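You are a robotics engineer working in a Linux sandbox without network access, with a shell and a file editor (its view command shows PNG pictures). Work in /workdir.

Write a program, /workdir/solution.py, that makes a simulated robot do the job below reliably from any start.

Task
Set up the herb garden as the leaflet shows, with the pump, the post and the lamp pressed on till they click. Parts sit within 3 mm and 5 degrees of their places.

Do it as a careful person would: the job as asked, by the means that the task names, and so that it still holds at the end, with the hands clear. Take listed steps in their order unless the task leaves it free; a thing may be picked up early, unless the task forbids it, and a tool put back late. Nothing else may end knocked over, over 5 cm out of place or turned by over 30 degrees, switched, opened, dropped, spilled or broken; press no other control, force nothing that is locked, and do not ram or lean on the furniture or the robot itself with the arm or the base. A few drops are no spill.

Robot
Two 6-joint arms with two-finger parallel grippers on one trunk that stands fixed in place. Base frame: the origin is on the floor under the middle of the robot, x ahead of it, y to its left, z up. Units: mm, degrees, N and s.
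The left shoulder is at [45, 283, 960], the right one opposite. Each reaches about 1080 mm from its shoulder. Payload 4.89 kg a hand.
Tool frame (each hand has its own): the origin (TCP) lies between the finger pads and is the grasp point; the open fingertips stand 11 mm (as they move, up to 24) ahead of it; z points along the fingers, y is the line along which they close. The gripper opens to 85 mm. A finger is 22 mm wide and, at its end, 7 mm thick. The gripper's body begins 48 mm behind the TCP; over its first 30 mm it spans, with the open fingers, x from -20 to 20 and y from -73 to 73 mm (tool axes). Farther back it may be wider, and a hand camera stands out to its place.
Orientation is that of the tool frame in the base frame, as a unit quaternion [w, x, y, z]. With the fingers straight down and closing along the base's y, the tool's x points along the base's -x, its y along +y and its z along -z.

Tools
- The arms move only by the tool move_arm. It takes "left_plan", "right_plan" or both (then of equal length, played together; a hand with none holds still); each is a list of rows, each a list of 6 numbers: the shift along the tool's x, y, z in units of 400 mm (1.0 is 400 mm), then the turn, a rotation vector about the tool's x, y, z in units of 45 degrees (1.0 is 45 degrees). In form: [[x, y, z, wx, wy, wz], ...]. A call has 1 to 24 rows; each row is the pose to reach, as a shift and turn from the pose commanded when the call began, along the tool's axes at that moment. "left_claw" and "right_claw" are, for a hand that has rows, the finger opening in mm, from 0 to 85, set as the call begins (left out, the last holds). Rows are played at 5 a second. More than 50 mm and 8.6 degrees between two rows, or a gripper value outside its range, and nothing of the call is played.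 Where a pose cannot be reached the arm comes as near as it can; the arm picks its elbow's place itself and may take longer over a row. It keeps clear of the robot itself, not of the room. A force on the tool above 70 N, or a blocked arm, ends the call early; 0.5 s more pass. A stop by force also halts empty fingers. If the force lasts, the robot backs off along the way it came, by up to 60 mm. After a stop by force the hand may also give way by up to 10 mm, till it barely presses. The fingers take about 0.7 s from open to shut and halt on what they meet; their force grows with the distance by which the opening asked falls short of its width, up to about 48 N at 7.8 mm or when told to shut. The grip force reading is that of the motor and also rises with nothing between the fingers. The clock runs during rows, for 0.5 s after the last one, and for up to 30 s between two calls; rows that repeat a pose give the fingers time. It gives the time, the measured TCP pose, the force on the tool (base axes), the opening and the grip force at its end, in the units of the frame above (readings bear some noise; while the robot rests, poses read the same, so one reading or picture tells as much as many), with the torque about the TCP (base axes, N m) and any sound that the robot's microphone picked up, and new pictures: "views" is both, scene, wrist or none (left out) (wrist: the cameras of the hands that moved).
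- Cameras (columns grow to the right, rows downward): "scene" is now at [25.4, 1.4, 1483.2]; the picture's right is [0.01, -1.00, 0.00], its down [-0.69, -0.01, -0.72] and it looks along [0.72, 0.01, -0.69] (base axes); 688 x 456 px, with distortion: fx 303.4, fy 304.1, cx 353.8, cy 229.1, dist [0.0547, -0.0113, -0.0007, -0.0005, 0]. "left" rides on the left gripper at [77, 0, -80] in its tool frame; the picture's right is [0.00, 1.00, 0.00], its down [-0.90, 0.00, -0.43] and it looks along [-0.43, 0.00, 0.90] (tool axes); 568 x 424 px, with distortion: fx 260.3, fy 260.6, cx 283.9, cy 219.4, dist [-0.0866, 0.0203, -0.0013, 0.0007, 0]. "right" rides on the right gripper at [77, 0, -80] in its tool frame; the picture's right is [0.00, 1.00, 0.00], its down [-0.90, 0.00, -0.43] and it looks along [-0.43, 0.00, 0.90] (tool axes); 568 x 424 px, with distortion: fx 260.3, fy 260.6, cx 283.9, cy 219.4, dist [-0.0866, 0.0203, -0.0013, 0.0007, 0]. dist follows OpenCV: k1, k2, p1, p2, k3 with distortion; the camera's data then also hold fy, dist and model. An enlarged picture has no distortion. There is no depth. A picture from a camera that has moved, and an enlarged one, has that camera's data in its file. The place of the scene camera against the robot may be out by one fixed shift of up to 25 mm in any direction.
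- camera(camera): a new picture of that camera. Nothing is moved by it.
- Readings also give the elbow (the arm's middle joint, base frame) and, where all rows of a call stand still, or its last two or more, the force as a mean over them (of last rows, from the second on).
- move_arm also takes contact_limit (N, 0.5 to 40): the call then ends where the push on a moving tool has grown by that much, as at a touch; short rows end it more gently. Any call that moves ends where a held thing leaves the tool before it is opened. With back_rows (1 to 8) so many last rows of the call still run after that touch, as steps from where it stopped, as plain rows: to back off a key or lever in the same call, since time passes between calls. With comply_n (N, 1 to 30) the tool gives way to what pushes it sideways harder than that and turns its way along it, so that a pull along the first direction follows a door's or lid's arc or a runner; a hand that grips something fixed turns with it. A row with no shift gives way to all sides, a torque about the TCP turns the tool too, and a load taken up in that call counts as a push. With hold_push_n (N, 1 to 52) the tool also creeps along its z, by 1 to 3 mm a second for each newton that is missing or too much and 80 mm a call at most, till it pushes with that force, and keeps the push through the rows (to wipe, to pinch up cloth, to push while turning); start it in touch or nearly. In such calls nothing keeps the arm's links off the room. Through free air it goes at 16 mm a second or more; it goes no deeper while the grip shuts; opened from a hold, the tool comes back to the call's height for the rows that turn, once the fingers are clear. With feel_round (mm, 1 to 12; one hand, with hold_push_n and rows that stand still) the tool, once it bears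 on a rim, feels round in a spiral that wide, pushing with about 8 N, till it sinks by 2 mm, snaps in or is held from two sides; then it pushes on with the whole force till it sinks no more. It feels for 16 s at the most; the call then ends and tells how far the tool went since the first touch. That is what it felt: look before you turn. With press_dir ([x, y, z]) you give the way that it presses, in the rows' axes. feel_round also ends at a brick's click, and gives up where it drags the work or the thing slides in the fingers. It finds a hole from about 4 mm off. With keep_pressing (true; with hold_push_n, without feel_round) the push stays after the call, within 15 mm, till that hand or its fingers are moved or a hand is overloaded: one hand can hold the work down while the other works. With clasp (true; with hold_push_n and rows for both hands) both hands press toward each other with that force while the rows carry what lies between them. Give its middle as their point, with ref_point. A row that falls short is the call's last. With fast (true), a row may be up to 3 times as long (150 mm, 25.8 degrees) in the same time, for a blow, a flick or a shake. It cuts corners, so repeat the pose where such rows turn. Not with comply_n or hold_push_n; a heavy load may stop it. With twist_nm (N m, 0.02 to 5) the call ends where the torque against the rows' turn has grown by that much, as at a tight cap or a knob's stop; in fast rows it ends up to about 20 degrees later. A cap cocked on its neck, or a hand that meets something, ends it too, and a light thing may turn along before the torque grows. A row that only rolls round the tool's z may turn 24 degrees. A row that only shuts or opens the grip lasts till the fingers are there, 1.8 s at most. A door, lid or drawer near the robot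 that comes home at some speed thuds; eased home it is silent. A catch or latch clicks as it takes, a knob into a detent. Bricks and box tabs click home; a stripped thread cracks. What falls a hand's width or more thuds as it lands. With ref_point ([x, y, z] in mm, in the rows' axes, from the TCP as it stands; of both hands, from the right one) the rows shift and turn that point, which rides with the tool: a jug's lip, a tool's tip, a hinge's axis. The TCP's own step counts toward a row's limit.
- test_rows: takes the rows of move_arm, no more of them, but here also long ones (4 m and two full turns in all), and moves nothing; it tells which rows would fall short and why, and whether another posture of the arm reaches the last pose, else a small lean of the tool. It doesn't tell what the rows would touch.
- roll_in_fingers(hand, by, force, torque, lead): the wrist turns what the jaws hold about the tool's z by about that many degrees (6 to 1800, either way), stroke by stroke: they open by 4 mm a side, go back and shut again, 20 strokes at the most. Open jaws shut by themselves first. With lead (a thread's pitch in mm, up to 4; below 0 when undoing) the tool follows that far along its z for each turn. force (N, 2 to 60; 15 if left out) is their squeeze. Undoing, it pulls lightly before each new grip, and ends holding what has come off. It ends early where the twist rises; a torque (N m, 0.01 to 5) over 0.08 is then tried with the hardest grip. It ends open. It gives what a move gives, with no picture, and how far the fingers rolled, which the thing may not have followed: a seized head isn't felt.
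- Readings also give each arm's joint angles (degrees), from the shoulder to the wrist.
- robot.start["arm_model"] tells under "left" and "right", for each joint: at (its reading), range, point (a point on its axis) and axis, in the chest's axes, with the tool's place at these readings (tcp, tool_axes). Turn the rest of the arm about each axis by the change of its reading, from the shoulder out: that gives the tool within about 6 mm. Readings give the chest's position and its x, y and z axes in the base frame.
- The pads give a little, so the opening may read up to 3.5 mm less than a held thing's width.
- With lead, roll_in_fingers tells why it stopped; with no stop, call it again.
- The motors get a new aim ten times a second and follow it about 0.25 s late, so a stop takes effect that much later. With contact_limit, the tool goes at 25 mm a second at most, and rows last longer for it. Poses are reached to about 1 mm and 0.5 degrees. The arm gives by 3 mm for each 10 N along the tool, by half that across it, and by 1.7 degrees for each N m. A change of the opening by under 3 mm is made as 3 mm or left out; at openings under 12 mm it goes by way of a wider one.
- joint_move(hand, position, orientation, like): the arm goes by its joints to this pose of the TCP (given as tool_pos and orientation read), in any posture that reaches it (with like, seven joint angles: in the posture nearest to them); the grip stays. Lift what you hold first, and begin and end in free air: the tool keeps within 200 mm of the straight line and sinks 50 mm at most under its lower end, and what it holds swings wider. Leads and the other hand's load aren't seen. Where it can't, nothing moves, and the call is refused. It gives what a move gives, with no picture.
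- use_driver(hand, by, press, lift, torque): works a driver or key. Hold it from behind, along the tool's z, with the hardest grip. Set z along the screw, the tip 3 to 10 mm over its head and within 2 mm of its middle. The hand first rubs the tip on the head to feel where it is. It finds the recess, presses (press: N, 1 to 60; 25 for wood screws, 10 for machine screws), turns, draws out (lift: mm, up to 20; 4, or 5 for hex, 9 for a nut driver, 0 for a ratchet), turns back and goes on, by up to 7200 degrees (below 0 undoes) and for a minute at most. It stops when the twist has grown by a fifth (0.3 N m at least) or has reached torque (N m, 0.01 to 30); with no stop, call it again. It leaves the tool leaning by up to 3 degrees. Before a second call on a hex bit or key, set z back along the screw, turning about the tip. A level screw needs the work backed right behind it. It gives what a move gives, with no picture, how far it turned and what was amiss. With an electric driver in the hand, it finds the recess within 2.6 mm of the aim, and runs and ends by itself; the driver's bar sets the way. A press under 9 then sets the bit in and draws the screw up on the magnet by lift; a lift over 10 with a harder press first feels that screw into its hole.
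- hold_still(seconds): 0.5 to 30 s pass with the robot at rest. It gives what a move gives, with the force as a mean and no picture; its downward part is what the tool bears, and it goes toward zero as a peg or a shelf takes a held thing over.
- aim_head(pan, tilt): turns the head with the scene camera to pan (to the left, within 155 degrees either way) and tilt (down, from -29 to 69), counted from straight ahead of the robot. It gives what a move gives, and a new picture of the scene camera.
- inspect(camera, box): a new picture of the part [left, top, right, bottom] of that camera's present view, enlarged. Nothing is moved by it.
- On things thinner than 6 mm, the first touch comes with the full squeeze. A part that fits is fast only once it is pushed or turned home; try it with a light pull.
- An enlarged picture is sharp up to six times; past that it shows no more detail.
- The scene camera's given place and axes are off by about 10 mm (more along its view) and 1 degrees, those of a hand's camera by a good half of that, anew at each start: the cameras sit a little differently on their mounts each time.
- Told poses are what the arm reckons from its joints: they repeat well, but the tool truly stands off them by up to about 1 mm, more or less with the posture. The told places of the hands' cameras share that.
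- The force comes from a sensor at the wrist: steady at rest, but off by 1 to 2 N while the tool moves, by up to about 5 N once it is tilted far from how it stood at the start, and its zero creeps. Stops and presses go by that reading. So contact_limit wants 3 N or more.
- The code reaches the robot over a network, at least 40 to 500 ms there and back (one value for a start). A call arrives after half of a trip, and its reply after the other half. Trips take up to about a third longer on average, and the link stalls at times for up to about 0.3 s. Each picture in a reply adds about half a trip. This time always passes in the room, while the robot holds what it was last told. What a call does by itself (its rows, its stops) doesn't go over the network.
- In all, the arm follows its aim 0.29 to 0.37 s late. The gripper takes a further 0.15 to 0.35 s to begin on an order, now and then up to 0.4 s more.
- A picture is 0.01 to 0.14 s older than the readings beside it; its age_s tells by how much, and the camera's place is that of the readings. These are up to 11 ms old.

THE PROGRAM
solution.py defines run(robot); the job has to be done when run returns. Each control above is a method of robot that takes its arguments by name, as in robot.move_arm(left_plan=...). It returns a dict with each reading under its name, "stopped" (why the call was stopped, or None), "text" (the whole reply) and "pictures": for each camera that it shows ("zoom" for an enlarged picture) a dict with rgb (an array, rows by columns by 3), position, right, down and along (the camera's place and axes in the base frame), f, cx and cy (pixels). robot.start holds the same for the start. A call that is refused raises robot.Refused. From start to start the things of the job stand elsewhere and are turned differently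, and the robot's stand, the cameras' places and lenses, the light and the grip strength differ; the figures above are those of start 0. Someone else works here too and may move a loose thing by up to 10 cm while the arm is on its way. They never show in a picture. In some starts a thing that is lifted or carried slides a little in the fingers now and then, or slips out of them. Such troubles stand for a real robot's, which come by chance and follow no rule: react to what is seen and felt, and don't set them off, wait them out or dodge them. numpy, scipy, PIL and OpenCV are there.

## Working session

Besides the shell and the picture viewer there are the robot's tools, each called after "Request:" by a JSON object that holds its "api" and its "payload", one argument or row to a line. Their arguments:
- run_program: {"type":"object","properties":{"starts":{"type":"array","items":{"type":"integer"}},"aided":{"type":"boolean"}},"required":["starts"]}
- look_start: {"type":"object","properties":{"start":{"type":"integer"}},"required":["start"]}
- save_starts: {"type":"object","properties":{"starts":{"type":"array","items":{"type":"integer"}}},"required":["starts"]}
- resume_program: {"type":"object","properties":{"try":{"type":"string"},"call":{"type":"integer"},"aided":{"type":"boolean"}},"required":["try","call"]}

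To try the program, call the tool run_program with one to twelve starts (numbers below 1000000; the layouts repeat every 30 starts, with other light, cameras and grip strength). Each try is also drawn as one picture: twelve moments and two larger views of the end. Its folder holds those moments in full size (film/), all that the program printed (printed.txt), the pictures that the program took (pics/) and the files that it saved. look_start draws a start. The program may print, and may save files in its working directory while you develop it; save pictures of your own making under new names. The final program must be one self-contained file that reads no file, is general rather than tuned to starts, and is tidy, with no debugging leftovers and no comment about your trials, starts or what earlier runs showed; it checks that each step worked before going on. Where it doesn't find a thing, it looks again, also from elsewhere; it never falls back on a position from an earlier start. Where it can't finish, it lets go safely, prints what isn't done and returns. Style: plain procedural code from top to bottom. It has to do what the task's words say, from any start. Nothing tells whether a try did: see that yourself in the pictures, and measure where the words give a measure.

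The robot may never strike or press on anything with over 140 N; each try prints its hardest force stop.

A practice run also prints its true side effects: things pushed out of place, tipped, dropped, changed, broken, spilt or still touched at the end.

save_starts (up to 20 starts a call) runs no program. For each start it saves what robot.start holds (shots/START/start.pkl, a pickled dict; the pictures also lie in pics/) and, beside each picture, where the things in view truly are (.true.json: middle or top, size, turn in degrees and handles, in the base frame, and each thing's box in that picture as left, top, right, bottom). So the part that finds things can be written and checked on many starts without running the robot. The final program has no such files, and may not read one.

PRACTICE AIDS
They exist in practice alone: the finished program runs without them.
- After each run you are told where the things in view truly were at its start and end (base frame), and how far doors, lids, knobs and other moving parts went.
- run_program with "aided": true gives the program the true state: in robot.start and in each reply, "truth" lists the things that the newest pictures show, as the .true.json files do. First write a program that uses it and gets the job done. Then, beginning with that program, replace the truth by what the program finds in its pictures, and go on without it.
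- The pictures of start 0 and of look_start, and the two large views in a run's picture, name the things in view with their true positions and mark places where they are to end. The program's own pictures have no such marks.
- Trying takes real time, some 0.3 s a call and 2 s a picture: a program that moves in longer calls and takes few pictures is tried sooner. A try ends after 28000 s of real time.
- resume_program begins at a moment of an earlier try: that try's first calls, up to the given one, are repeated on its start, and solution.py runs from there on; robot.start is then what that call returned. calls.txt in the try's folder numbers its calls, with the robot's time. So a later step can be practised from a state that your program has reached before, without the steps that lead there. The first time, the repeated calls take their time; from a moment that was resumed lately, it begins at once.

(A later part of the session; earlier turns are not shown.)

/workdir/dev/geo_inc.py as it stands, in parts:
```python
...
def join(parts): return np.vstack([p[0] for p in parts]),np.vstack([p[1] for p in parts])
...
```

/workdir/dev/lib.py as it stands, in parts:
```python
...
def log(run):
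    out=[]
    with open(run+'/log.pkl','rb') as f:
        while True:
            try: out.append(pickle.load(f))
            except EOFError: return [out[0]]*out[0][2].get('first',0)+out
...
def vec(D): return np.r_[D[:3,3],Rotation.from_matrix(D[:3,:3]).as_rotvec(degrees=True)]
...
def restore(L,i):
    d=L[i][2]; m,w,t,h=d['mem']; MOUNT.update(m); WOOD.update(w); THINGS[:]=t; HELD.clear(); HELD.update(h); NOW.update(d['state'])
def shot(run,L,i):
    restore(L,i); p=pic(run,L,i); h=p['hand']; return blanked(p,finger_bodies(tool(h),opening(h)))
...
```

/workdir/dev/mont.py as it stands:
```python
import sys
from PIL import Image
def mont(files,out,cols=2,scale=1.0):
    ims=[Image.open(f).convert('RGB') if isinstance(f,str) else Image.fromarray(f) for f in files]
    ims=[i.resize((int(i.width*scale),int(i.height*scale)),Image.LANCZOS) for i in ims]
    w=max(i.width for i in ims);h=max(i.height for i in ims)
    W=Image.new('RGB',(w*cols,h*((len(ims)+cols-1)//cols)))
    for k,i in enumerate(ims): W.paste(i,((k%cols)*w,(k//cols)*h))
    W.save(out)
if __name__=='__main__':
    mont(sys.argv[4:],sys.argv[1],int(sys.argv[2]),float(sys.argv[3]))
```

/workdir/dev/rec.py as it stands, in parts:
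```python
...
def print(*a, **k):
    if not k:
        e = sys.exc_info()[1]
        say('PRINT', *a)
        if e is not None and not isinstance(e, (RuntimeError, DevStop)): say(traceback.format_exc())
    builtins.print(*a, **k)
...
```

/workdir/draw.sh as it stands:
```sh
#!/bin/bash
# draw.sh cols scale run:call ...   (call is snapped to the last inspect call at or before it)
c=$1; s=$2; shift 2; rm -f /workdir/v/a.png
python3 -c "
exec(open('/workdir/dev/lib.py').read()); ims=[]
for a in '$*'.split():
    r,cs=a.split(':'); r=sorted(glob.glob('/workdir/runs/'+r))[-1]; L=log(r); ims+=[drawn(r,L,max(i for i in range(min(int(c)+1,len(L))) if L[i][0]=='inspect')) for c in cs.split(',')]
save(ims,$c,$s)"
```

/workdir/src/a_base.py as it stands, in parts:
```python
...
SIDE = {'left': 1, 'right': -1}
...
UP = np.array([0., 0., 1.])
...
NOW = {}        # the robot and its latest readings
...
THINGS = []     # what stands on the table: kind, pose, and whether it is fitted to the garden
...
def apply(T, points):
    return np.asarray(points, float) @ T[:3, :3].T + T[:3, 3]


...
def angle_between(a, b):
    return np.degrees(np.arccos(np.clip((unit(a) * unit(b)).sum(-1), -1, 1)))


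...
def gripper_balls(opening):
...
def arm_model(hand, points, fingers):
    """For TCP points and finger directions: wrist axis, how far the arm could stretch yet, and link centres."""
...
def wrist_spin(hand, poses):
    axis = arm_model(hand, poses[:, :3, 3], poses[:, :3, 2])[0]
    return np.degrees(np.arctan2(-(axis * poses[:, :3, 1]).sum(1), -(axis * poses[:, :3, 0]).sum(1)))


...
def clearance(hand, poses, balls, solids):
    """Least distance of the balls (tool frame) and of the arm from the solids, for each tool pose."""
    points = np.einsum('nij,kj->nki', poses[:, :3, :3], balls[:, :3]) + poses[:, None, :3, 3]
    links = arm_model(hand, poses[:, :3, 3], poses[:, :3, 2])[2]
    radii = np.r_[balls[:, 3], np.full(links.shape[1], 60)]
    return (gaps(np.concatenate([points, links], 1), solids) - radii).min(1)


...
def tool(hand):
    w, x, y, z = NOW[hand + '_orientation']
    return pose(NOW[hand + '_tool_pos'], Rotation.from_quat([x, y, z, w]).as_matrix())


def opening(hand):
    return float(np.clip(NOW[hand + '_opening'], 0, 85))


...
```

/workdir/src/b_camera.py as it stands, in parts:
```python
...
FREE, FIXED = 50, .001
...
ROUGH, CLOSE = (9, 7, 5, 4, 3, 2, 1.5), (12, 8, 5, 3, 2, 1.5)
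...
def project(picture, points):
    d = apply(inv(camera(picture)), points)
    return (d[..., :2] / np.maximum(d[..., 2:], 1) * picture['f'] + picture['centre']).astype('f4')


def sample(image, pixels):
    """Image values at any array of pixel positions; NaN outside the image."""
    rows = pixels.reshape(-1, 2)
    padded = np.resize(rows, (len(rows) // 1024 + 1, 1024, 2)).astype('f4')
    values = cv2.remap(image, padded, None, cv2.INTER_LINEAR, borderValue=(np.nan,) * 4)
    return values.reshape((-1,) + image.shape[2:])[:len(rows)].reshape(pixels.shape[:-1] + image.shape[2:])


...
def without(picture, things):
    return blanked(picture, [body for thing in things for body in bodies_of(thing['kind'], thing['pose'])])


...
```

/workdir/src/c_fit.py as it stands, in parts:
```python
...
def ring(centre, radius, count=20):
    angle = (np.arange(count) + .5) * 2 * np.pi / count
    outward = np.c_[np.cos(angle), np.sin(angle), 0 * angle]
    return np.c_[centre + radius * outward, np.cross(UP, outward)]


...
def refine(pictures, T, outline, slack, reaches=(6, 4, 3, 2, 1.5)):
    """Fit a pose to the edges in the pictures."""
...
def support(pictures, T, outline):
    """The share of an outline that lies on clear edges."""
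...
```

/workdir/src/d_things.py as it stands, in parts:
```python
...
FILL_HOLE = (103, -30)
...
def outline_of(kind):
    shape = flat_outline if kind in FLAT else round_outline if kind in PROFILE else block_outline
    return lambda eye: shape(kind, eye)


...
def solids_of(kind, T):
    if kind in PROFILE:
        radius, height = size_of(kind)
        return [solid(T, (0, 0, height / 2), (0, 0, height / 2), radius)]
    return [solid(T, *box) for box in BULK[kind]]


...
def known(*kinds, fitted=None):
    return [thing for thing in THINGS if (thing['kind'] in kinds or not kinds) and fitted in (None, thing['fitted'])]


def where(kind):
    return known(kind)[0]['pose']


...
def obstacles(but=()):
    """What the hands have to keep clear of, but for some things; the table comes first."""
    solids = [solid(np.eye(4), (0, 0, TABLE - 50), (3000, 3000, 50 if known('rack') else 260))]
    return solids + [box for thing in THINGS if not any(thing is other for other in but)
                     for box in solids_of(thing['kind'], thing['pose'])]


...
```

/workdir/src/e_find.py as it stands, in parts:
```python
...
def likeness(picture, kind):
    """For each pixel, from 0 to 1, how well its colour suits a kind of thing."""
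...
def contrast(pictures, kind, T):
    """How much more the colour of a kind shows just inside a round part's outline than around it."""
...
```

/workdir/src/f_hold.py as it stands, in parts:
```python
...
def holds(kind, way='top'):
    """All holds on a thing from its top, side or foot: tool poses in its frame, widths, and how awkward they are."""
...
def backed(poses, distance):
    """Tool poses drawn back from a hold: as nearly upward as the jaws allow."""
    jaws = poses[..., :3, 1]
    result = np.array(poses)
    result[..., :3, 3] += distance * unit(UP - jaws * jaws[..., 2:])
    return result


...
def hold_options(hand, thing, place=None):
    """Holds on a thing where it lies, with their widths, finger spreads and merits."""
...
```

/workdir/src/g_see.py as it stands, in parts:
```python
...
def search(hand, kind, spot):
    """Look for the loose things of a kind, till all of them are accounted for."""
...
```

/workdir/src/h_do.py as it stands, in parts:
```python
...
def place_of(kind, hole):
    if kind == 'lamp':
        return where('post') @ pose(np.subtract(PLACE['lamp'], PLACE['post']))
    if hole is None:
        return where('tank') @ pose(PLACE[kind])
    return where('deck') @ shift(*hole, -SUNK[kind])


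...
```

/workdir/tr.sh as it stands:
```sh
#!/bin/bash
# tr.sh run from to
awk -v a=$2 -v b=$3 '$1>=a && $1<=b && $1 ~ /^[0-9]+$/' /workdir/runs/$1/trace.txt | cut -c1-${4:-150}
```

View /workdir/v/a.png

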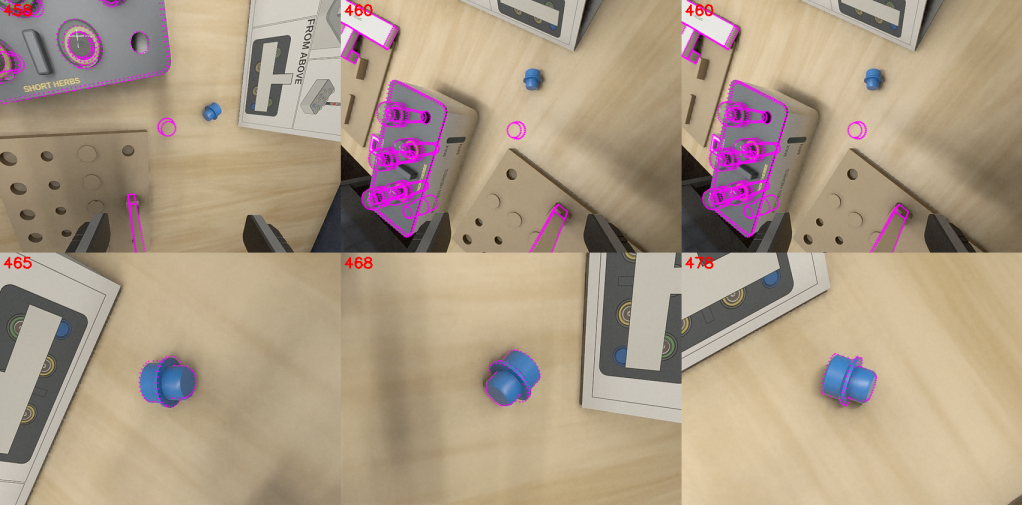

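```bash
cd /workdir; export OMP_NUM_THREADS=1; cat > dev/s1.py <<'E'
exec(open('/workdir/dev/lib.py').read())
run='/workdir/runs/033_start122'; L=log(run)
for i in list(range(479,486))+list(range(499,505)):
    n,kw,d=L[i]; restore(L,i)
    print(i,n,{k:(v if not k.endswith('plan') else len(v)) for k,v in kw.items()}, vec(tool('right')), opening('right'), NOW['right_gripper_force'], d.get('stopped'), [ (k,str(v)[:200]) for k,v in d.items() if k not in ('pictures','state','mem','text','first') and not k.startswith(('left_','right_','chest','head')) and k not in('time','stopped')])
restore(L,482)
th=known('cap')[0]
place=place_of('cap',FILL_HOLE)
for h in SIDE:
    tools,w,sp,m=hold_options(h,th,place)
    for k in np.argsort(-m)[:6]:
        P=th['pose']@tools[k]
        print(h,k,'%.1f'%m[k],w[k],sp[k],P[:3,3],P[:3,2],holds('cap','side')[2][k], arm_model(h,P[None,:3,3],P[None,:3,2])[1])
print(where('leaflet'))
E
python3 dev/s1.py
```

```text
479 move_arm {'right_plan': 20, 'right_claw': 35.422222222222224} [972.5  -93.9  819.3  -59.8  144.85 -34.87] 35.5 0.0 None [("right joints allow a turn about the tool's z of", '[200.0, -140.0]')]
480 move_arm {'right_plan': 2} [972.4  -94.4  818.6  -59.41 145.42 -34.76] 35.5 0.0 None [("right joints allow a turn about the tool's z of", '[200.0, -140.0]')]
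481 inspect {'camera': 'right', 'box': [166, 128, 429, 324]} [972.4  -94.4  818.6  -59.41 145.42 -34.76] 35.5 0.0 None [('2.07 times; it has an f, cx and cy of its own', '')]
482 move_arm {'right_plan': 13, 'contact_limit': 6} [972.4  -95.6  816.2  -59.77 145.68 -34.13] 35.9 0.1 stopped in row 1 (right hand): the force on the tool changed by as much as was asked; the commanded pose now lies on the row's line, as far along as the tool got [("right joints allow a turn about the tool's z of", '[200.0, -140.0]'), ('stopped in row 1 (right hand)', "the force on the tool changed by as much as was asked; the commanded pose now lies on the row's line, as far along as the tool got")]
483 move_arm {'right_plan': 3, 'right_claw': 35.422222222222224} [972.6  -95.5  817.   -59.65 145.22 -34.72] 35.5 0.1 None [("right joints allow a turn about the tool's z of", '[200.0, -140.0]')]
484 move_arm {'right_plan': 6} [954.7  -74.4  864.7  -59.5  145.24 -34.88] 35.9 0.0 None [("right joints allow a turn about the tool's z of", '[200.0, -140.0]')]
485 move_arm {'right_plan': 11, 'right_claw': 85.0} [ 898.7  -114.4   982.6  -140.51   80.87  -35.09] 84.7 0.0 None [("right joints allow a turn about the tool's z of", '[280.0, -60.0]')]
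499 move_arm {'right_plan': 2} [971.9  -94.8  817.3  140.73  58.1   25.33] 35.5 0.1 None [("right joints allow a turn about the tool's z of", '[20.0, -320.0]')]
500 inspect {'camera': 'right', 'box': [158, 117, 428, 318]} [971.9  -94.8  817.3  140.73  58.1   25.33] 35.5 0.1 None [('2.02 times; it has an f, cx and cy of its own', '')]
501 move_arm {'right_plan': 13, 'contact_limit': 6} [972.8  -95.1  815.9  141.36  58.22  25.23] 35.9 0.2 stopped in row 1 (right hand): the force on the tool changed by as much as was asked; the commanded pose now lies on the row's line, as far along as the tool got [("right joints allow a turn about the tool's z of", '[20.0, -320.0]'), ('stopped in row 1 (right hand)', "the force on the tool changed by as much as was asked; the commanded pose now lies on the row's line, as far along as the tool got")]
502 move_arm {'right_plan': 3, 'right_claw': 35.422222222222224} [972.9  -95.2  816.4  140.94  58.18  25.37] 35.9 0.0 None [("right joints allow a turn about the tool's z of", '[20.0, -320.0]')]
503 move_arm {'right_plan': 6} [954.1  -74.3  863.7  140.94  58.18  25.37] 35.9 0.1 None [("right joints allow a turn about the tool's z of", '[20.0, -320.0]')]
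504 move_arm {'right_plan': 5, 'right_claw': 85.0} [ 898.9  -113.2   982.5   140.56   81.16   35.31] 85.0 0.0 None [("right joints allow a turn about the tool's z of", '[40.0, -300.0]')]
left 240 -130.2 19.422222222222224 16 [1003.88 -118.41  764.79] [-0.16 -0.15 -0.98] 0.0 [-191.24]
left 288 -130.7 19.422222222222224 16 [1000.85 -120.45  767.39] [ 0.01 -0.03 -1.  ] 8.399999999999999 [-166.25]
left 241 -131.0 19.422222222222224 16 [1006.42 -122.23  764.35] [-0.3   0.06 -0.95] 0.0 [-255.96]
left 263 -131.3 19.422222222222224 16 [1001.15 -114.78  764.05] [-0.   -0.36 -0.93] 0.0 [-130.14]
left 192 -131.3 19.422222222222224 16 [1007.45 -115.85  765.61] [-0.32 -0.26 -0.91] 8.399999999999999 [-219.45]
left 289 -131.7 19.422222222222224 16 [1003.65 -124.64  766.91] [-0.13  0.18 -0.98] 8.399999999999999 [-229.11]
right 358 -26.8 19.422222222222224 16 [ 990.92 -115.28  766.07] [ 0.47 -0.27 -0.84] 16.799999999999997 [8.18]
right 406 -28.6 19.422222222222224 16 [ 986.81 -118.49  766.74] [ 0.59 -0.11 -0.8 ] 25.2 [46.9]
right 370 -28.7 19.422222222222224 16 [ 990.92 -115.28  766.07] [ 0.47 -0.27 -0.84] 31.799999999999997 [8.18]
right 418 -30.4 19.422222222222224 16 [ 986.81 -118.49  766.74] [ 0.59 -0.11 -0.8 ] 40.2 [46.9]
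right 790 -86.7 30.0 16 [1011.9  -104.75  755.41] [ 0.59 -0.11 -0.8 ] 80.0 [17.38]
right 802 -87.0 30.0 16 [1011.9  -104.75  755.41] [ 0.59 -0.11 -0.8 ] 80.0 [17.38]
[[   0.47   -0.05   -0.88 1068.  ]
 [   0.02    1.     -0.05   68.  ]
 [   0.88    0.      0.47  733.  ]
 [   0.      0.      0.      1.  ]]
```

```bash
cd /workdir; grep -n "slipped\|fit \|set_down\|resting\|=release" runs/033_start122/trace.txt | head -70 | cut -c1-170; cat runs/033_start122/printed.txt | tail -20
```

```text
15: 25   45 fit pump None
22: 35   95  PRINT Trying again, as the pump has slipped out of the right hand
23: 36   99  =release <914.3 -345.6 793.1 y153.0 t88.0> <901.7 -340.1 862.9 y-25.7 t166.0> F[-0.2  0.2 -1.6] w44.5 g0
33: 51  141  set_down right
34: 51  141   =resting_place <690.0 154.1 792.6 y-15.9 t114.2> 
36: 52  152  PRINT Trying again, as the pump has slipped out of the right hand
37: 53  156  =release <816.5 -15.9 989.7 y-25.9 t61.7> <760.4 -71.6 1071.3 y-84.1 t138.0> F[-4.9 -0.2  2.5] w38.0 g0
47: 68  189  set_down right
48: 68  189   =resting_place <705.5 149.6 754.9 y120.0 t179.5> 
49: 72  205   =release <675.5 132.6 747.4 y119.8 t89.9> <704.4 149.3 810.6 y119.9 t179.3> F[-0.8  0.8 -0.3] w78.5 g0
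70:107  293  PRINT Trying again, as the pump has slipped out of the right hand
71:108  296  =release <682.7 -24.0 878.4 y123.0 t3.8> <684.9 -30.1 1006.1 y62.9 t176.1> F[-0.4  0.4 -0.7] w38.0 g0
81:123  334  set_down right
82:123  334   =resting_place <704.3 149.6 754.0 y-180.0 t179.8> 
83:127  352   =release <704.8 184.5 748.4 y0.4 t90.0> <704.6 150.1 810.5 y-179.8 t179.8> F[-0.7  0.3 -0.3] w78.8 g0
116:176  485  =release <678.1 -47.1 743.3 y-66.5 t0.7> <676.8 -49.1 868.7 y-126.3 t179.6> F[-0.8  0.1 -0.1] w38.0 g0
117:176  485 =fit True 
119:176  485 fit deck None
134:197  535  =release <770.6 -7.2 829.6 y9.1 t0.1> <774.5 -33.0 910.4 y-81.0 t179.9> F[ 0.   0.  -0.3] w22.4 g0
136:201  540 =fit True 
137:201  540 fit green [-85 24]
146:209  560  PRINT Trying again, as the green has slipped out of the right hand
147:210  564  =release <674.2 -280.8 858.5 y0.0 t0.3> <675.3 -281.2 985.1 y180.0 t179.6> F[-0.2  0.1 -0.4] w44.1 g0
161:227  611  =release <682.9 3.4 784.5 y23.9 t0.1> <682.7 3.6 909.8 y-156.0 t179.7> F[-1.3  0.2  0.5] w44.1 g0
163:228  611 =fit True 
164:228  611 fit green [0 24]
176:238  640  =release <766.8 16.7 783.3 y39.0 t0.2> <766.7 17.2 909.4 y-125.9 t179.7> F[-0.8  0.8 -0.1] w44.1 g0
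178:239  640 =fit True 
179:239  640 fit green [85 24]
191:250  672  =release <850.6 30.4 783.2 y-81.2 t0.2> <850.7 26.1 910.3 y83.8 t168.1> F[-1.1  0.4 -0.4] w44.1 g0
193:251  672 =fit True 
194:251  672 fit yellow [-42.50 -26]
206:263  708  =release <733.4 -39.0 784.5 y38.8 t0.6> <729.1 -41.6 910.6 y-155.9 t167.3> F[-0.8  0.5  0. ] w44.5 g0
208:264  708 =fit True 
209:264  708 fit yellow [42.50 -26]
234:306  800  =release <815.7 -26.4 783.6 y99.2 t0.1> <815.9 -25.6 909.0 y143.5 t179.5> F[ 0.2 -0.1  0.6] w44.5 g0
236:307  800 =fit True 
237:307  800 fit plug [-85 24]
249:320  839  =release <682.7 3.9 793.3 y24.1 t0.2> <677.6 2.7 920.5 y-170.7 t168.2> F[-1.3 -0.5  0. ] w30.4 g0
253:325  852 =fit True 
254:325  852 fit plug [0 24]
266:336  884  =release <766.8 16.5 794.5 y23.7 t0.2> <766.2 16.3 921.5 y-171.2 t179.7> F[-1.7 -0.1 -0.9] w30.4 g0
270:341  896 =fit True 
271:341  896 fit plug [85 24]
283:352  926  =release <850.9 30.4 794.4 y-95.9 t0.2> <849.9 25.4 922.0 y83.9 t168.2> F[-1.4  0.  -0.3] w30.4 g0
287:357  939 =fit True 
288:357  939 fit plug [-42.50 -26]
300:368  968  =release <732.1 -39.9 793.5 y9.2 t0.4> <731.6 -39.6 921.6 y-170.5 t179.7> F[-1.2 -0.2  0.1] w30.4 g0
304:373  980 =fit True 
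305:373  980 fit plug [42.50 -26]
317:383 1008  =release <817.1 -25.8 794.1 y9.3 t0.2> <817.8 -25.6 921.6 y-125.9 t179.7> F[-0.5 -0.9 -0.6] w30.0 g0
321:388 1020 =fit True 
322:388 1020 fit dome [-85 24]
334:398 1045  =release <683.2 3.3 829.4 y8.8 t0.2> <683.2 3.4 915.8 y-126.3 t179.5> F[-0.4  0.  -0.4] w50.0 g0
337:404 1056 =fit True 
338:404 1056 fit dome [0 24]
350:416 1091  =release <767.5 16.0 829.2 y24.0 t0.2> <767.6 16.5 915.6 y-111.1 t179.6> F[-0.2 -0.6 -0.7] w50.0 g0
352:417 1091 =fit True 
353:417 1091 fit dome [85 24]
365:427 1117  =release <851.2 30.2 829.4 y9.2 t0.3> <846.7 29.6 914.1 y-170.7 t168.4> F[-1.1 -1.  -0.2] w49.6 g0
367:428 1117 =fit True 
368:428 1117 fit dome [-42.50 -26]
380:438 1146  =release <733.0 -39.1 829.3 y23.8 t0.4> <732.9 -39.0 914.5 y-96.2 t179.3> F[-1.1 -1.2 -0.9] w50.0 g0
382:439 1146 =fit True 
383:439 1146 fit dome [42.50 -26]
395:450 1175  =release <816.8 -25.6 829.5 y24.8 t0.1> <816.4 -25.7 915.1 y-170.0 t179.6> F[-1.1 -0.7 -0.6] w50.0 g0
397:451 1175 =fit True 
398:451 1175 fit cap [103 -30]
Trying again, as the pump has slipped out of the right hand
Trying again, as the pump has slipped out of the right hand
Trying again, as the pump has slipped out of the right hand
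Trying again, as the green has slipped out of the right hand
Trying again, as there is no room to take the cap
Trying again, as there is no room to take the cap
Trying again, as there is no room to take the cap
dev stop
cpu 98
```

```bash
cd /workdir; export OMP_NUM_THREADS=1; cat > dev/s1.py <<'E'
exec(open('/workdir/dev/lib.py').read())
run='/workdir/runs/033_start122'; L=log(run)
for i in list(range(477,486))+list(range(497,505)):
    n,kw,d=L[i]; restore(L,i)
    print(i,n,tool('right')[:3,3],NOW['right_wrist_force'],NOW['right_moment'],NOW['right_joint angles'],NOW['right_elbow'], d['time'] if 'time' in d else '')
restore(L,482)
print(L[482][2]['text'])
for t in THINGS:
    if t['kind'] not in ('corner',):
        print(t['kind'],t['pose'][:3,3],clearance('right',tool('right')[None],gripper_balls(35),solids_of(t['kind'],t['pose'])))
print(tool('right'),tool('left'))
E
python3 dev/s1.py; ls runs/033_start122/film
```

```text
477 move_arm [904.2  -8.6 903.9] [-3.5, 0.6, 2.1] [0.03, -0.18, 0.25] [27.2, 71.5, 0.0, 24.0, 110.8, 129.7, -128.0] [415.0, -228.9, 1095.1] 1233.7
478 inspect [904.2  -8.6 903.9] [-3.5, 0.6, 2.1] [0.03, -0.18, 0.25] [27.2, 71.5, 0.0, 24.0, 110.8, 129.7, -128.0] [415.0, -228.9, 1095.1] 
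479 move_arm [972.5 -93.9 819.3] [-0.8, -1.2, 13.4] [0.57, 0.46, 0.14] [17.2, 73.8, 0.0, 29.8, 126.6, 112.5, -32.2] [448.1, -292.9, 1078.9] 1239.5
480 move_arm [972.4 -94.4 818.6] [1.8, -1.7, 21.5] [0.93, 0.97, 0.07] [17.2, 74.0, 0.0, 29.5, 126.0, 112.4, -31.8] [448.1, -293.0, 1077.0] 1240.9
481 inspect [972.4 -94.4 818.6] [1.8, -1.7, 21.5] [0.93, 0.97, 0.07] [17.2, 74.0, 0.0, 29.5, 126.0, 112.4, -31.8] [448.1, -293.0, 1077.0] 
482 move_arm [972.4 -95.6 816.2] [-2.0, -0.3, 3.3] [0.09, -0.08, 0.12] [17.0, 73.9, 0.0, 29.6, 125.9, 111.9, -32.0] [449.0, -293.9, 1078.1] 1243.0
483 move_arm [972.6 -95.5 817. ] [-2.7, -1.2, 1.7] [0.06, -0.2, 0.22] [17.1, 73.9, 0.0, 29.9, 126.5, 112.3, -32.2] [448.1, -294.0, 1078.0] 1244.6
484 move_arm [954.7 -74.4 864.7] [-3.6, -0.5, 1.3] [0.09, -0.31, 0.21] [18.8, 69.2, 0.0, 32.1, 123.4, 113.0, -30.4] [434.0, -284.8, 1111.1] 1246.8
485 move_arm [ 898.7 -114.4  982.6] [-2.9, 0.0, 0.5] [0.0, -0.29, 0.02] [13.0, 46.4, 0.0, 58.8, 132.7, 95.8, -108.6] [358.0, -344.0, 1253.0] 1250.1
497 move_arm [ 960.9 -115.2  836.7] [-3.5, -1.2, 1.4] [0.14, -0.33, 0.13] [12.8, 65.1, 0.0, 43.5, 132.7, 98.7, 40.9] [434.1, -327.9, 1139.0] 1282.2
498 move_arm [972.4 -95.5 816.7] [-4.6, -3.8, 8.0] [0.36, 0.04, 0.45] [17.3, 74.4, 0.0, 28.8, 125.4, 113.1, 148.0] [449.0, -292.2, 1073.9] 1286.2
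499 move_arm [971.9 -94.8 817.3] [-1.8, -5.6, 10.7] [0.63, 0.27, 0.46] [17.4, 74.6, 0.0, 28.3, 125.0, 113.5, 147.9] [448.9, -291.1, 1072.8] 1287.6
500 inspect [971.9 -94.8 817.3] [-1.8, -5.6, 10.7] [0.63, 0.27, 0.46] [17.4, 74.6, 0.0, 28.3, 125.0, 113.5, 147.9] [448.9, -291.1, 1072.8] 
501 move_arm [972.8 -95.1 815.9] [-2.4, -0.9, 2.5] [0.18, -0.13, 0.17] [17.2, 74.7, 0.0, 27.9, 124.5, 112.8, 148.0] [450.0, -291.9, 1072.2] 1289.8
502 move_arm [972.9 -95.2 816.4] [-3.0, -0.6, 2.1] [0.12, -0.2, 0.18] [17.3, 74.7, 0.0, 28.1, 124.8, 113.2, 147.9] [449.0, -290.9, 1072.0] 1291.4
503 move_arm [954.1 -74.3 863.7] [-3.5, -0.6, 1.6] [0.11, -0.27, 0.21] [19.0, 69.8, 0.0, 30.9, 122.1, 113.9, 149.6] [435.0, -284.2, 1107.1] 1293.6
504 move_arm [ 898.9 -113.2  982.5] [-3.4, -0.3, 1.1] [0.02, -0.32, 0.02] [13.1, 46.5, 0.0, 58.7, 132.7, 96.0, 131.6] [359.1, -343.1, 1253.1] 1295.7
time: 1243.0
left_tool_pos: [490.4, 339.4, 1090.1]
left_orientation: [0.002, -0.001, 1.0, -0.002]
left_wrist_force: [-0.4, -0.2, 0.2]
left_moment: [0.01, -0.09, 0.0]
left_opening: 44.5
left_gripper_force: 0.1
left_joint angles: [-7.4, -10.0, 0.0, 106.8, 97.0, 89.7, -7.3]
left_elbow: [-11.9, 404.0, 1379.1]
right_tool_pos: [972.4, -95.6, 816.2]
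right_orientation: [0.164, -0.366, 0.892, -0.209]
right_wrist_force: [-2.0, -0.3, 3.3]
right_moment: [0.09, -0.08, 0.12]
right_opening: 35.9
right_gripper_force: 0.1
right_joint angles: [17.0, 73.9, 0.0, 29.6, 125.9, 111.9, -32.0]
right_elbow: [449.0, -293.9, 1078.1]
right joints allow a turn about the tool's z of: [200.0, -140.0]
chest position: [-0.0, -0.0, 960.2]
chest axes: [[1.0, 0.0, 0.0], [0.0, 1.0, 0.0], [0.0, 0.0, 1.0]]
head pan, tilt: [-1.6, 42.4]
stopped in row 1 (right hand): the force on the tool changed by as much as was asked; the commanded pose now lies on the row's line, as far along as the tool got
tank [770.84  -7.33 824.75] [-5.37]
rack [ 769.74 -280.65  748.68] [89.15]
card [782.9  363.1  736.91] [270.07]
lamp [923.99 338.03 754.57] [261.77]
leaflet [1068.   68.  733.] [97.73]
post [ 859.75 -280.85  735.72] [43.07]
pump [676.38 -50.89 743.02] [133.86]
deck [770.85  -7.33 829.85] [-2.]
green [683.02   2.33 781.9 ] [115.21]
green [766.86  16.34 781.85] [99.04]
green [850.7   30.35 781.79] [65.4]
yellow [733.18 -39.98 781.88] [89.96]
yellow [817.02 -25.98 781.82] [63.21]
plug [683.02   2.33 785.9 ] [110.45]
plug [766.86  16.34 785.85] [92.28]
plug [850.7   30.35 785.79] [70.45]
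plug [733.18 -39.98 785.88] [81.33]
plug [817.02 -25.97 785.82] [68.22]
dome [683.05   2.33 829.9 ] [92.64]
dome [766.89  16.34 829.85] [74.54]
dome [850.73  30.35 829.79] [60.36]
dome [733.21 -39.98 829.88] [64.41]
dome [817.05 -25.97 829.82] [58.12]
cap [1001.1  -121.09  747.58] [44.12]
[[ -0.68  -0.58   0.45 972.4 ]
 [ -0.72   0.64  -0.25 -95.6 ]
 [ -0.14  -0.49  -0.86 816.2 ]
 [  0.     0.     0.     1.  ]] [[  -1.    -0.     0.   490.4]
 [  -0.     1.    -0.   339.4]
 [  -0.    -0.    -1.  1090.1]
 [   0.     0.     0.     1. ]]
00_0s.png
01_42s.png
02_99s.png
03_152s.png
04_222s.png
05_309s.png
06_479s.png
07_663s.png
08_865s.png
09_1016s.png
10_1189s.png
11_1344s.png
```

```bash
cd /workdir; ./tr.sh 033_start127 335 400 150 | head -60; ./draw.sh 3 0.6 033_start127:340,344,349,358,361,364
```

```text
337  802   =press None <880.7 58.8 869.5 y-142.4 t167.4> F[-2.4 -1.8 18.3] w0.0 g33
338  804   =press None <880.8 58.8 869.7 y-142.6 t167.7> F[ 0.2 -0.5  4.2] w0.0 g33
339  806  =tamp True <881.0 58.9 913.1 y-142.6 t167.7> F[-0.3 -0.2 -0.8] w0.0 g34
339  806 =fit True 
339  806 fit post None
339  806  =choose [right post<860.4 -230.3 735.5 y-90.0 t0.0>] 
339  806  pick right post<860.4 -230.3 735.5 y-90.0 t0.0> <741.2 119.1 789.9 y22.4 t0.2>
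341  809   =fit_loose True post<860.0 -231.3 735.2 y-89.0 t0.0> s0.82 b0.82
343  815   =clasp True <860.1 -234.5 937.6 y-88.9 t168.3> F[ 0.1 -0.2 -0.4] w12.0 g43
344  817  =pick True 
344  817  insert right post None
346  822    =fit_load 0.97 post<37.0 0.1 198.9 y0.0 t168.4>
346  822    =fit_garden True <771.4 46.5 824.6 y22.1 t0.2> s0.77
347  822    =fit_load 1.91 post<36.9 0.3 198.9 y0.1 t168.4>
347  822    =fit_seat True [<771.9 46.8 824.6 y22.1 t0.2> 0.97]
349  830   =line_up <738.0 119.0 992.8 y-157.8 t168.3> 
350  835   =lower 1.01 <737.9 119.0 993.8 y-157.9 t168.0> F[-0.6 -0.9  0.7] w12.0 g43
351  837   =press None <738.0 119.0 993.6 y-157.9 t168.0> F[ 0.1 -0.8 10.3] w12.0 g43
352  839   =press None <737.7 119.0 993.4 y-157.9 t167.8> F[-1.6 -1.7 21.2] w12.0 g43
352  839      ! move_arm stopped= [array([738.2, 119. , 992.3])] heard=snap
353  841   =press None <738.2 119.0 992.3 y-157.9 t167.4> F[-2.  -2.6 28.7] w12.0 g43
354  843   =press None <738.4 119.0 992.3 y-158.0 t167.5> F[-2.2 -2.2  2.6] w12.0 g42
355  846  =release <744.8 122.4 790.2 y-158.1 t0.9> <738.5 119.0 1045.2 y-157.4 t168.1> F[-0.9 -0.8 -0.9] w22.1 g0
355  846 =fit True 
355  846 fit lamp None
355  846  =choose [left lamp<864.9 397.3 771.9 y-95.9 t1.4>] 
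355  846  measure_garden left
365  870   =fit_garden True <772.6 46.3 823.8 y22.1 t0.2> s0.76
365  870  pick left lamp<864.9 397.3 771.9 y-95.9 t1.4> <772.2 46.5 1004.2 y22.1 t0.1>
370  877   =fit_loose True lamp<865.7 397.4 772.8 y-96.0 t0.2> s0.73 b0.82
373  887   =fit_loose True lamp<865.9 397.4 773.1 y-96.0 t0.7> s0.72 b0.82
375  893   =clasp True <941.4 389.4 779.3 y-6.1 t179.5> F[-0.1 -0.3  0.6] w32.0 g43
376  895  =pick True 
376  895  insert left lamp None
379  905    =fit_load 0.53 lamp<-76.2 0.4 6.9 y89.7 t179.8>
380  907   =line_up <743.6 117.1 1011.2 y111.8 t179.9> 
381  909   =lower 17.28 <743.3 116.4 1028.5 y111.8 t179.9> F[ 0.7 -3.5 -2.8] w32.0 g43
382  927   =press None <744.4 116.2 1013.0 y112.0 t177.4> F[-3.1  4.6  4.9] w32.0 g43
383  929   =press None <744.3 116.2 1012.9 y111.8 t177.4> F[-3.2  5.  12. ] w32.0 g43
384  931   =press None <744.4 116.2 1012.7 y111.8 t177.4> F[-3.8  5.1 21.4] w32.0 g43
384  931      ! move_arm stopped= [array([ 744.2,  116.4, 1012.1])] heard=snap
385  934   =press None <744.2 116.4 1012.1 y111.9 t177.4> F[-4.3  5.2 27.5] w32.0 g43
386  936   =press None <744.2 116.3 1012.1 y111.9 t177.4> F[-2.1  4.3  1.3] w32.0 g43
387  940  =release <773.0 45.5 1008.6 y22.2 t2.8> <744.5 114.4 1065.9 y111.9 t177.5> F[-0.4 -0.7 -0.4] w42.3 g0
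387  940 =fit True 
390  945 PRINT The herb garden is set up.
390  945 PRINT cpu 75
```

View /workdir/v/a.png

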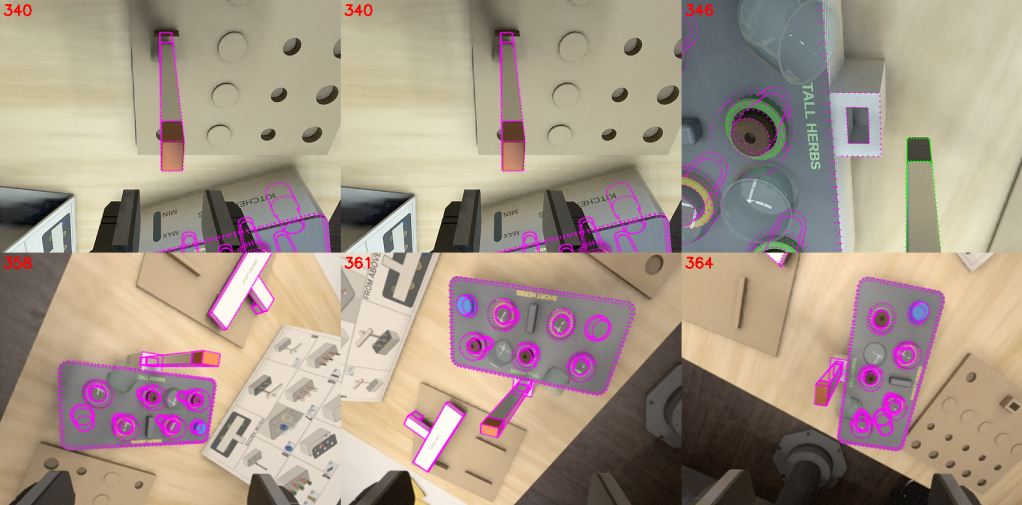

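```bash
cd /workdir; export OMP_NUM_THREADS=1; cat > dev/s2.py <<'E'
exec(open('/workdir/dev/lib.py').read())
import re
def cues(pictures,T):
    o=outline_of('dome')
    U=refine(pictures,T,o,(1,1,1,.5,.5,FIXED),CLOSE[2:])
    top=apply(T,np.vstack([ring((0,0,20),r,12)[:,:3] for r in (5,7,8.5)]))
    br=[np.nanmean(sample(likeness(p,'plug'),project(p,top))) for p in pictures]
    high=lambda eye:(lambda r:r[r[:,2]>12])(o(eye))
    return support(pictures,U,o),support(pictures,U,high),np.nanmean(br),contrast(pictures,'dome',T)
for run in sorted(glob.glob('/workdir/runs/033*')+glob.glob('/workdir/runs/029*')):
    tx=open(run+'/trace.txt').read()
    m=re.search(r'fit lamp None\n(?:.*\n)*? *(\d+) +\d+ +measure_garden left\n *(\d+) ',tx)
    if not m: continue
    L=log(run); a,b=int(m[1]),int(m[2])
    P=[shot(run,L,i) for i in range(a,b) if L[i][0]=='inspect']
    restore(L,b)
    P=[without(p,known('post')) for p in P]
    print(run[-12:],len(P),' | '.join('%.2f %.2f %.2f %.2f'%cues(P,t['pose']) for t in known('dome',fitted=True)))
E
python3 dev/s2.py 2>&1 | grep -v Warn
```

```text
  br=[np.nanmean(sample(likeness(p,'plug'),project(p,top))) for p in pictures]
029_start101 3 0.79 0.74 0.00 0.80 | 0.84 0.77 0.00 0.76 | 0.85 0.79 0.00 0.82 | 0.91 0.89 0.00 0.86 | 0.87 0.82 0.00 0.86
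029_start105 3 0.78 0.81 0.00 0.76 | 0.78 0.77 0.00 0.71 | 0.61 0.56 0.00 0.83 | 0.69 0.72 0.00 0.84 | 0.80 0.83 0.00 0.82
029_start107 3 0.80 0.79 0.00 0.79 | 0.78 0.84 0.00 0.82 | 0.74 0.76 0.00 0.80 | 0.79 0.77 0.00 0.89 | 0.77 0.71 0.00 0.82
029_start108 3 0.81 0.74 0.00 0.73 | 0.80 0.76 0.00 0.74 | 0.80 0.76 0.00 0.77 | 0.80 0.69 0.00 0.83 | 0.74 0.68 0.00 0.82
029_start110 3 0.81 0.77 0.00 0.69 | 0.81 0.72 0.00 0.71 | 0.82 0.75 0.00 0.75 | 0.76 0.74 0.00 0.86 | 0.78 0.75 0.00 0.92
/029_start90 3 0.75 0.67 0.00 0.77 | 0.74 0.66 0.00 0.79 | 0.68 0.62 0.00 0.82 | 0.70 0.58 0.00 0.83 | 0.63 0.56 0.00 0.85
/029_start91 3 0.79 0.77 0.00 0.68 | 0.75 0.73 0.00 0.55 | 0.77 0.69 0.00 0.66 | 0.76 0.78 0.00 0.77 | 0.73 0.70 0.00 0.74
033_start125 3 0.88 0.83 0.00 0.68 | 0.68 0.60 0.00 0.58 | 0.76 0.62 0.00 0.67 | 0.77 0.67 0.00 0.85 | 0.79 0.71 0.00 0.80
033_start126 3 0.85 0.80 0.00 0.76 | 0.77 0.66 0.00 0.59 | 0.71 0.64 0.00 0.73 | 0.82 0.71 0.00 0.76 | 0.65 0.48 0.00 0.80
033_start127 3 0.78 0.78 0.00 0.57 | 0.21 0.14 0.88 0.18 | 0.08 0.05 0.71 0.23 | 0.76 0.71 0.00 0.85 | 0.79 0.73 0.00 0.79
033_start128 3 0.83 0.78 0.00 0.70 | 0.73 0.67 0.00 0.48 | 0.78 0.70 0.00 0.61 | 0.84 0.82 0.00 0.80 | 0.81 0.77 0.00 0.71
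033_start130 3 0.91 0.88 0.00 0.65 | 0.81 0.71 0.00 0.59 | 0.82 0.76 0.00 0.63 | 0.87 0.83 0.00 0.70 | 0.82 0.77 0.00 0.73
033_start133 3 0.69 0.64 0.00 0.80 | 0.82 0.71 0.00 0.75 | 0.83 0.77 0.00 0.87 | 0.71 0.57 0.00 0.84 | 0.79 0.69 0.00 0.80
033_start134 3 0.61 0.56 0.00 0.81 | 0.72 0.62 0.00 0.80 | 0.74 0.70 0.00 0.85 | 0.69 0.66 0.00 0.80 | 0.70 0.60 0.00 0.80
033_start136 3 0.84 0.79 0.00 0.69 | 0.78 0.66 0.00 0.67 | 0.87 0.81 0.00 0.56 | 0.83 0.79 0.00 0.73 | 0.81 0.76 0.00 0.71
033_start139 3 0.91 0.89 0.00 0.67 | 0.73 0.58 0.00 0.54 | 0.84 0.83 0.00 0.64 | 0.86 0.81 0.00 0.75 | 0.83 0.77 0.00 0.76
033_start147 3 0.74 0.72 0.00 0.72 | 0.83 0.74 0.00 0.56 | 0.80 0.79 0.00 0.75 | 0.81 0.76 0.00 0.77 | 0.79 0.73 0.00 0.82
```

```bash
cd /workdir; for r in runs/026* runs/027* runs/028* runs/029* runs/033*; do [ -f $r/trace.txt ] || continue; awk -v R=${r##*/} '/slipped/{k=$8; c=$1; t=$2; s=1} s&&/=release/{printf "%s %s call %s t %s at %s %s %s -> ", R,k,c,t,$4,$5,$6; s=0; w=1} w&&/=list_parts|=find_large|=fit /{print substr($0,12,150); w=0}' $r/trace.txt; done | cut -c1-200
```

```text
028_start36 plug call 194 t 516 at <777.4 26.8 793.1 -> it True 
028_start66 pump call 52 t 130 at <618.4 -40.0 748.4 -> it True 
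028_start76 dome call 302 t 734 at <876.2 16.1 828.9 -> it True 
029_start101 green call 107 t 254 at <845.5 -2.3 783.4 -> it True 
029_start103 dome call 282 t 682 at <776.9 -67.0 828.7 -> it True 
029_start107 dome call 279 t 643 at <669.0 12.9 830.0 -> it True 
029_start98 dome call 261 t 603 at <920.2 7.4 830.9 -> it True 
033_start122 pump call 35 t 95 at <914.3 -345.6 793.1 -> =list_parts None [pump<934.8 -341.8 744.6 y165.0 t62.2>]
033_start122 pump call 52 t 152 at <816.5 -15.9 989.7 -> =list_parts None [pump<955.4 -157.5 747.6 y89.1 t89.6>]
033_start122 pump call 107 t 293 at <682.7 -24.0 878.4 -> =list_parts None [pump<750.2 -50.2 758.0 y32.3 t89.0>]
033_start122 green call 209 t 560 at <674.2 -280.8 858.5 -> =list_parts None [green<675.8 -280.6 736.0 y0.0 t0.1> green<633.7 -145.6 731.2 y0.0 t0.2> green<607.8 -371.1 730.5 y0.0 t0.1>]
033_start126 dome call 296 t 757 at <763.8 -278.5 894.1 -> =list_parts None [dome<768.6 -359.8 747.4 y-0.0 t0.0>]
033_start127 pump call 59 t 144 at <684.5 -14.3 763.0 -> it True 
033_start128 dome call 291 t 703 at <910.2 -428.7 760.6 -> =list_parts None [dome<868.6 -406.7 782.8 y-180.0 t180.0>]
033_start134 green call 109 t 241 at <677.5 -140.3 760.1 -> =list_parts None [green<725.0 -333.8 735.9 y0.0 t0.1> green<678.1 -140.2 731.0 y0.0 t0.1> green<725.1 -280.1 735.9 y-0.0 t0.1>]
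033_start134 lamp call 404 t 916 at <963.9 369.2 790.3 -> =find_large None lamp [<963.1 371.6 759.9 y-19.5 t8.8> 0.74]
033_start139 pump call 57 t 142 at <990.7 -237.1 926.7 -> =list_parts None [pump<1018.6 -187.2 797.7 y180.0 t179.7>]
```

```bash
cd /workdir; export OMP_NUM_THREADS=1; cat > dev/s1.py <<'E'
exec(open('/workdir/dev/lib.py').read())
run='/workdir/runs/033_start122'; L=log(run)
restore(L,482)
th=known('cap')[0]; print(th['pose'][:3,2])
place=place_of('cap',FILL_HOLE)
h='right'
tools,w,sp,m=hold_options(h,th,place)
P=th['pose']@tools
lean=angle_between(P[:,:3,2],-UP); az=np.degrees(np.arctan2(P[:,1,2],P[:,0,2]))
spare=arm_model(h,P[:,:3,3],P[:,:3,2])[1]; sp2=arm_model(h,backed(P,65)[:,:3,3],P[:,:3,2])[1]
for k in np.where((lean<58)&(spare>4))[0]:
    if abs(angle_between(P[k,:3,1],UP)-90)>32: continue
    cl={t['kind']:min(clearance(h,backed(P[k:k+1],d),gripper_balls(w[k]+8),solids_of(t['kind'],t['pose']))[0] for d in (0,20,65)) for t in known('tank','post','rack','leaflet')}
    print(k,'m%.0f w%.0f lean%.0f az%.0f spare %.0f %.0f spin %.0f awk %.0f'%(m[k],w[k],lean[k],az[k],spare[k],sp2[k],wrist_spin(h,P[k:k+1])[0],holds('cap','side')[2][k]),'table %.1f'%clearance(h,P[k:k+1],gripper_balls(w[k]+8),obstacles()[:1])[0],{a:round(b) for a,b in cl.items()})
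E
python3 dev/s1.py | head -70
```

```text
[ 0.8   0.56 -0.22]
358 m-27 w19 lean32 az-30 spare 8 19 spin 34 awk 17 table 4.7 {'tank': -6, 'rack': 50, 'leaflet': 59, 'post': 11}
370 m-29 w19 lean32 az-30 spare 8 19 spin -146 awk 32 table 4.7 {'tank': -6, 'rack': 64, 'leaflet': 59, 'post': 11}
384 m-278 w19 lean24 az31 spare 24 22 spin 27 awk 25 table 13.5 {'tank': 42, 'rack': 40, 'leaflet': 58, 'post': -23}
385 m-443 w19 lean26 az59 spare 9 1 spin 22 awk 25 table 10.1 {'tank': 59, 'rack': 39, 'leaflet': 56, 'post': -36}
406 m-29 w19 lean37 az-10 spare 47 60 spin 39 awk 25 table 4.9 {'tank': -4, 'rack': 32, 'leaflet': 63, 'post': 6}
407 m-249 w19 lean28 az5 spare 38 43 spin 32 awk 25 table 8.9 {'tank': 21, 'rack': 37, 'leaflet': 60, 'post': -20}
418 m-30 w19 lean37 az-10 spare 47 60 spin -141 awk 40 table 4.9 {'tank': -4, 'rack': 49, 'leaflet': 63, 'post': 6}
419 m-251 w19 lean28 az5 spare 38 43 spin -148 awk 40 table 8.9 {'tank': 21, 'rack': 58, 'leaflet': 60, 'post': -20}
420 m-280 w19 lean24 az31 spare 24 22 spin -153 awk 40 table 13.5 {'tank': 42, 'rack': 63, 'leaflet': 58, 'post': -23}
421 m-445 w19 lean26 az59 spare 9 1 spin -158 awk 40 table 10.1 {'tank': 59, 'rack': 65, 'leaflet': 56, 'post': -36}
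790 m-87 w30 lean37 az-10 spare 17 32 spin 39 awk 80 table -8.3 {'tank': 0, 'rack': 24, 'leaflet': 34, 'post': -7}
791 m-564 w30 lean28 az5 spare 9 15 spin 32 awk 80 table -3.6 {'tank': 21, 'rack': 30, 'leaflet': 31, 'post': -45}
802 m-87 w30 lean37 az-10 spare 17 32 spin -141 awk 80 table -8.3 {'tank': 0, 'rack': 47, 'leaflet': 34, 'post': -7}
803 m-564 w30 lean28 az5 spare 9 15 spin -148 awk 80 table -3.6 {'tank': 21, 'rack': 56, 'leaflet': 31, 'post': -45}
```

```bash
cd /workdir; cat dev/ed.py; cat resume.sh; cat dev.sh build.sh; cat dev/res*.py 2>/dev/null | head -40
```

```text
def sub(f,a,b):
    import glob
    f=glob.glob('/workdir/src/'+f+'*')[0] if '/' not in f else f
    s=open(f).read(); assert s.count(a)==1,(f,s.count(a),a); open(f,'w').write(s.replace(a,b))
def redo(f,name,text):
    import glob,re
    f=glob.glob('/workdir/src/'+f+'*')[0]; s=open(f).read()
    m=re.search(r'^def %s\(.*?(?=\n\n\n|\n*\Z)'%name,s,re.S|re.M); assert m,name
    open(f,'w').write(s[:m.start()]+text.strip('\n')+s[m.end():])
#!/bin/bash
# resume.sh run call [extra files]
cd /workdir; r=$1; c=$2; shift 2
python3 - <<P
exec(open('/workdir/dev/lib.py').read())
import base64
L=log('/workdir/runs/$r'); first=0; d=L[min($c-first+1,len(L)-1)][2]
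lens={h:{k:v for k,v in p.items() if k in('f','cx','cy')} for h,p in log(sorted(glob.glob('/workdir/runs/*_'+'$r'.split('_')[1]+'/p000_left.png'))[-1][:-14])[0][2]['pictures'].items()}
open('/workdir/dev/mem.py','w').write('''
import base64
def survey():
    (m, w, t, h), lens, state = pickle.loads(base64.b64decode(%r))
    MOUNT.update(m); WOOD.update(w); THINGS[:] = t; HELD.update(h)
    for k, v in state.items(): NOW.setdefault(k, v)
    NOW['robot'].start = dict(NOW['robot'].start, pictures={k: dict(p, rgb=np.zeros((424, 568, 3))) for k, p in lens.items()})
    STEPS[:len(known(fitted=True)) - 1] = []
def shift_tank(): pass
FIRST = $c
''' % base64.b64encode(pickle.dumps((d['mem'],lens,L[$c-first][2]['state']))))
P
./dev.sh dev/mem.py "$@"
#!/bin/bash
cd /workdir; ./build.sh src/*.py dev/rec.py "$@"
#!/bin/bash
# ./build.sh files... -> solution.py
cd /workdir; cat "$@" > solution.py; python3 -m py_compile solution.py
```

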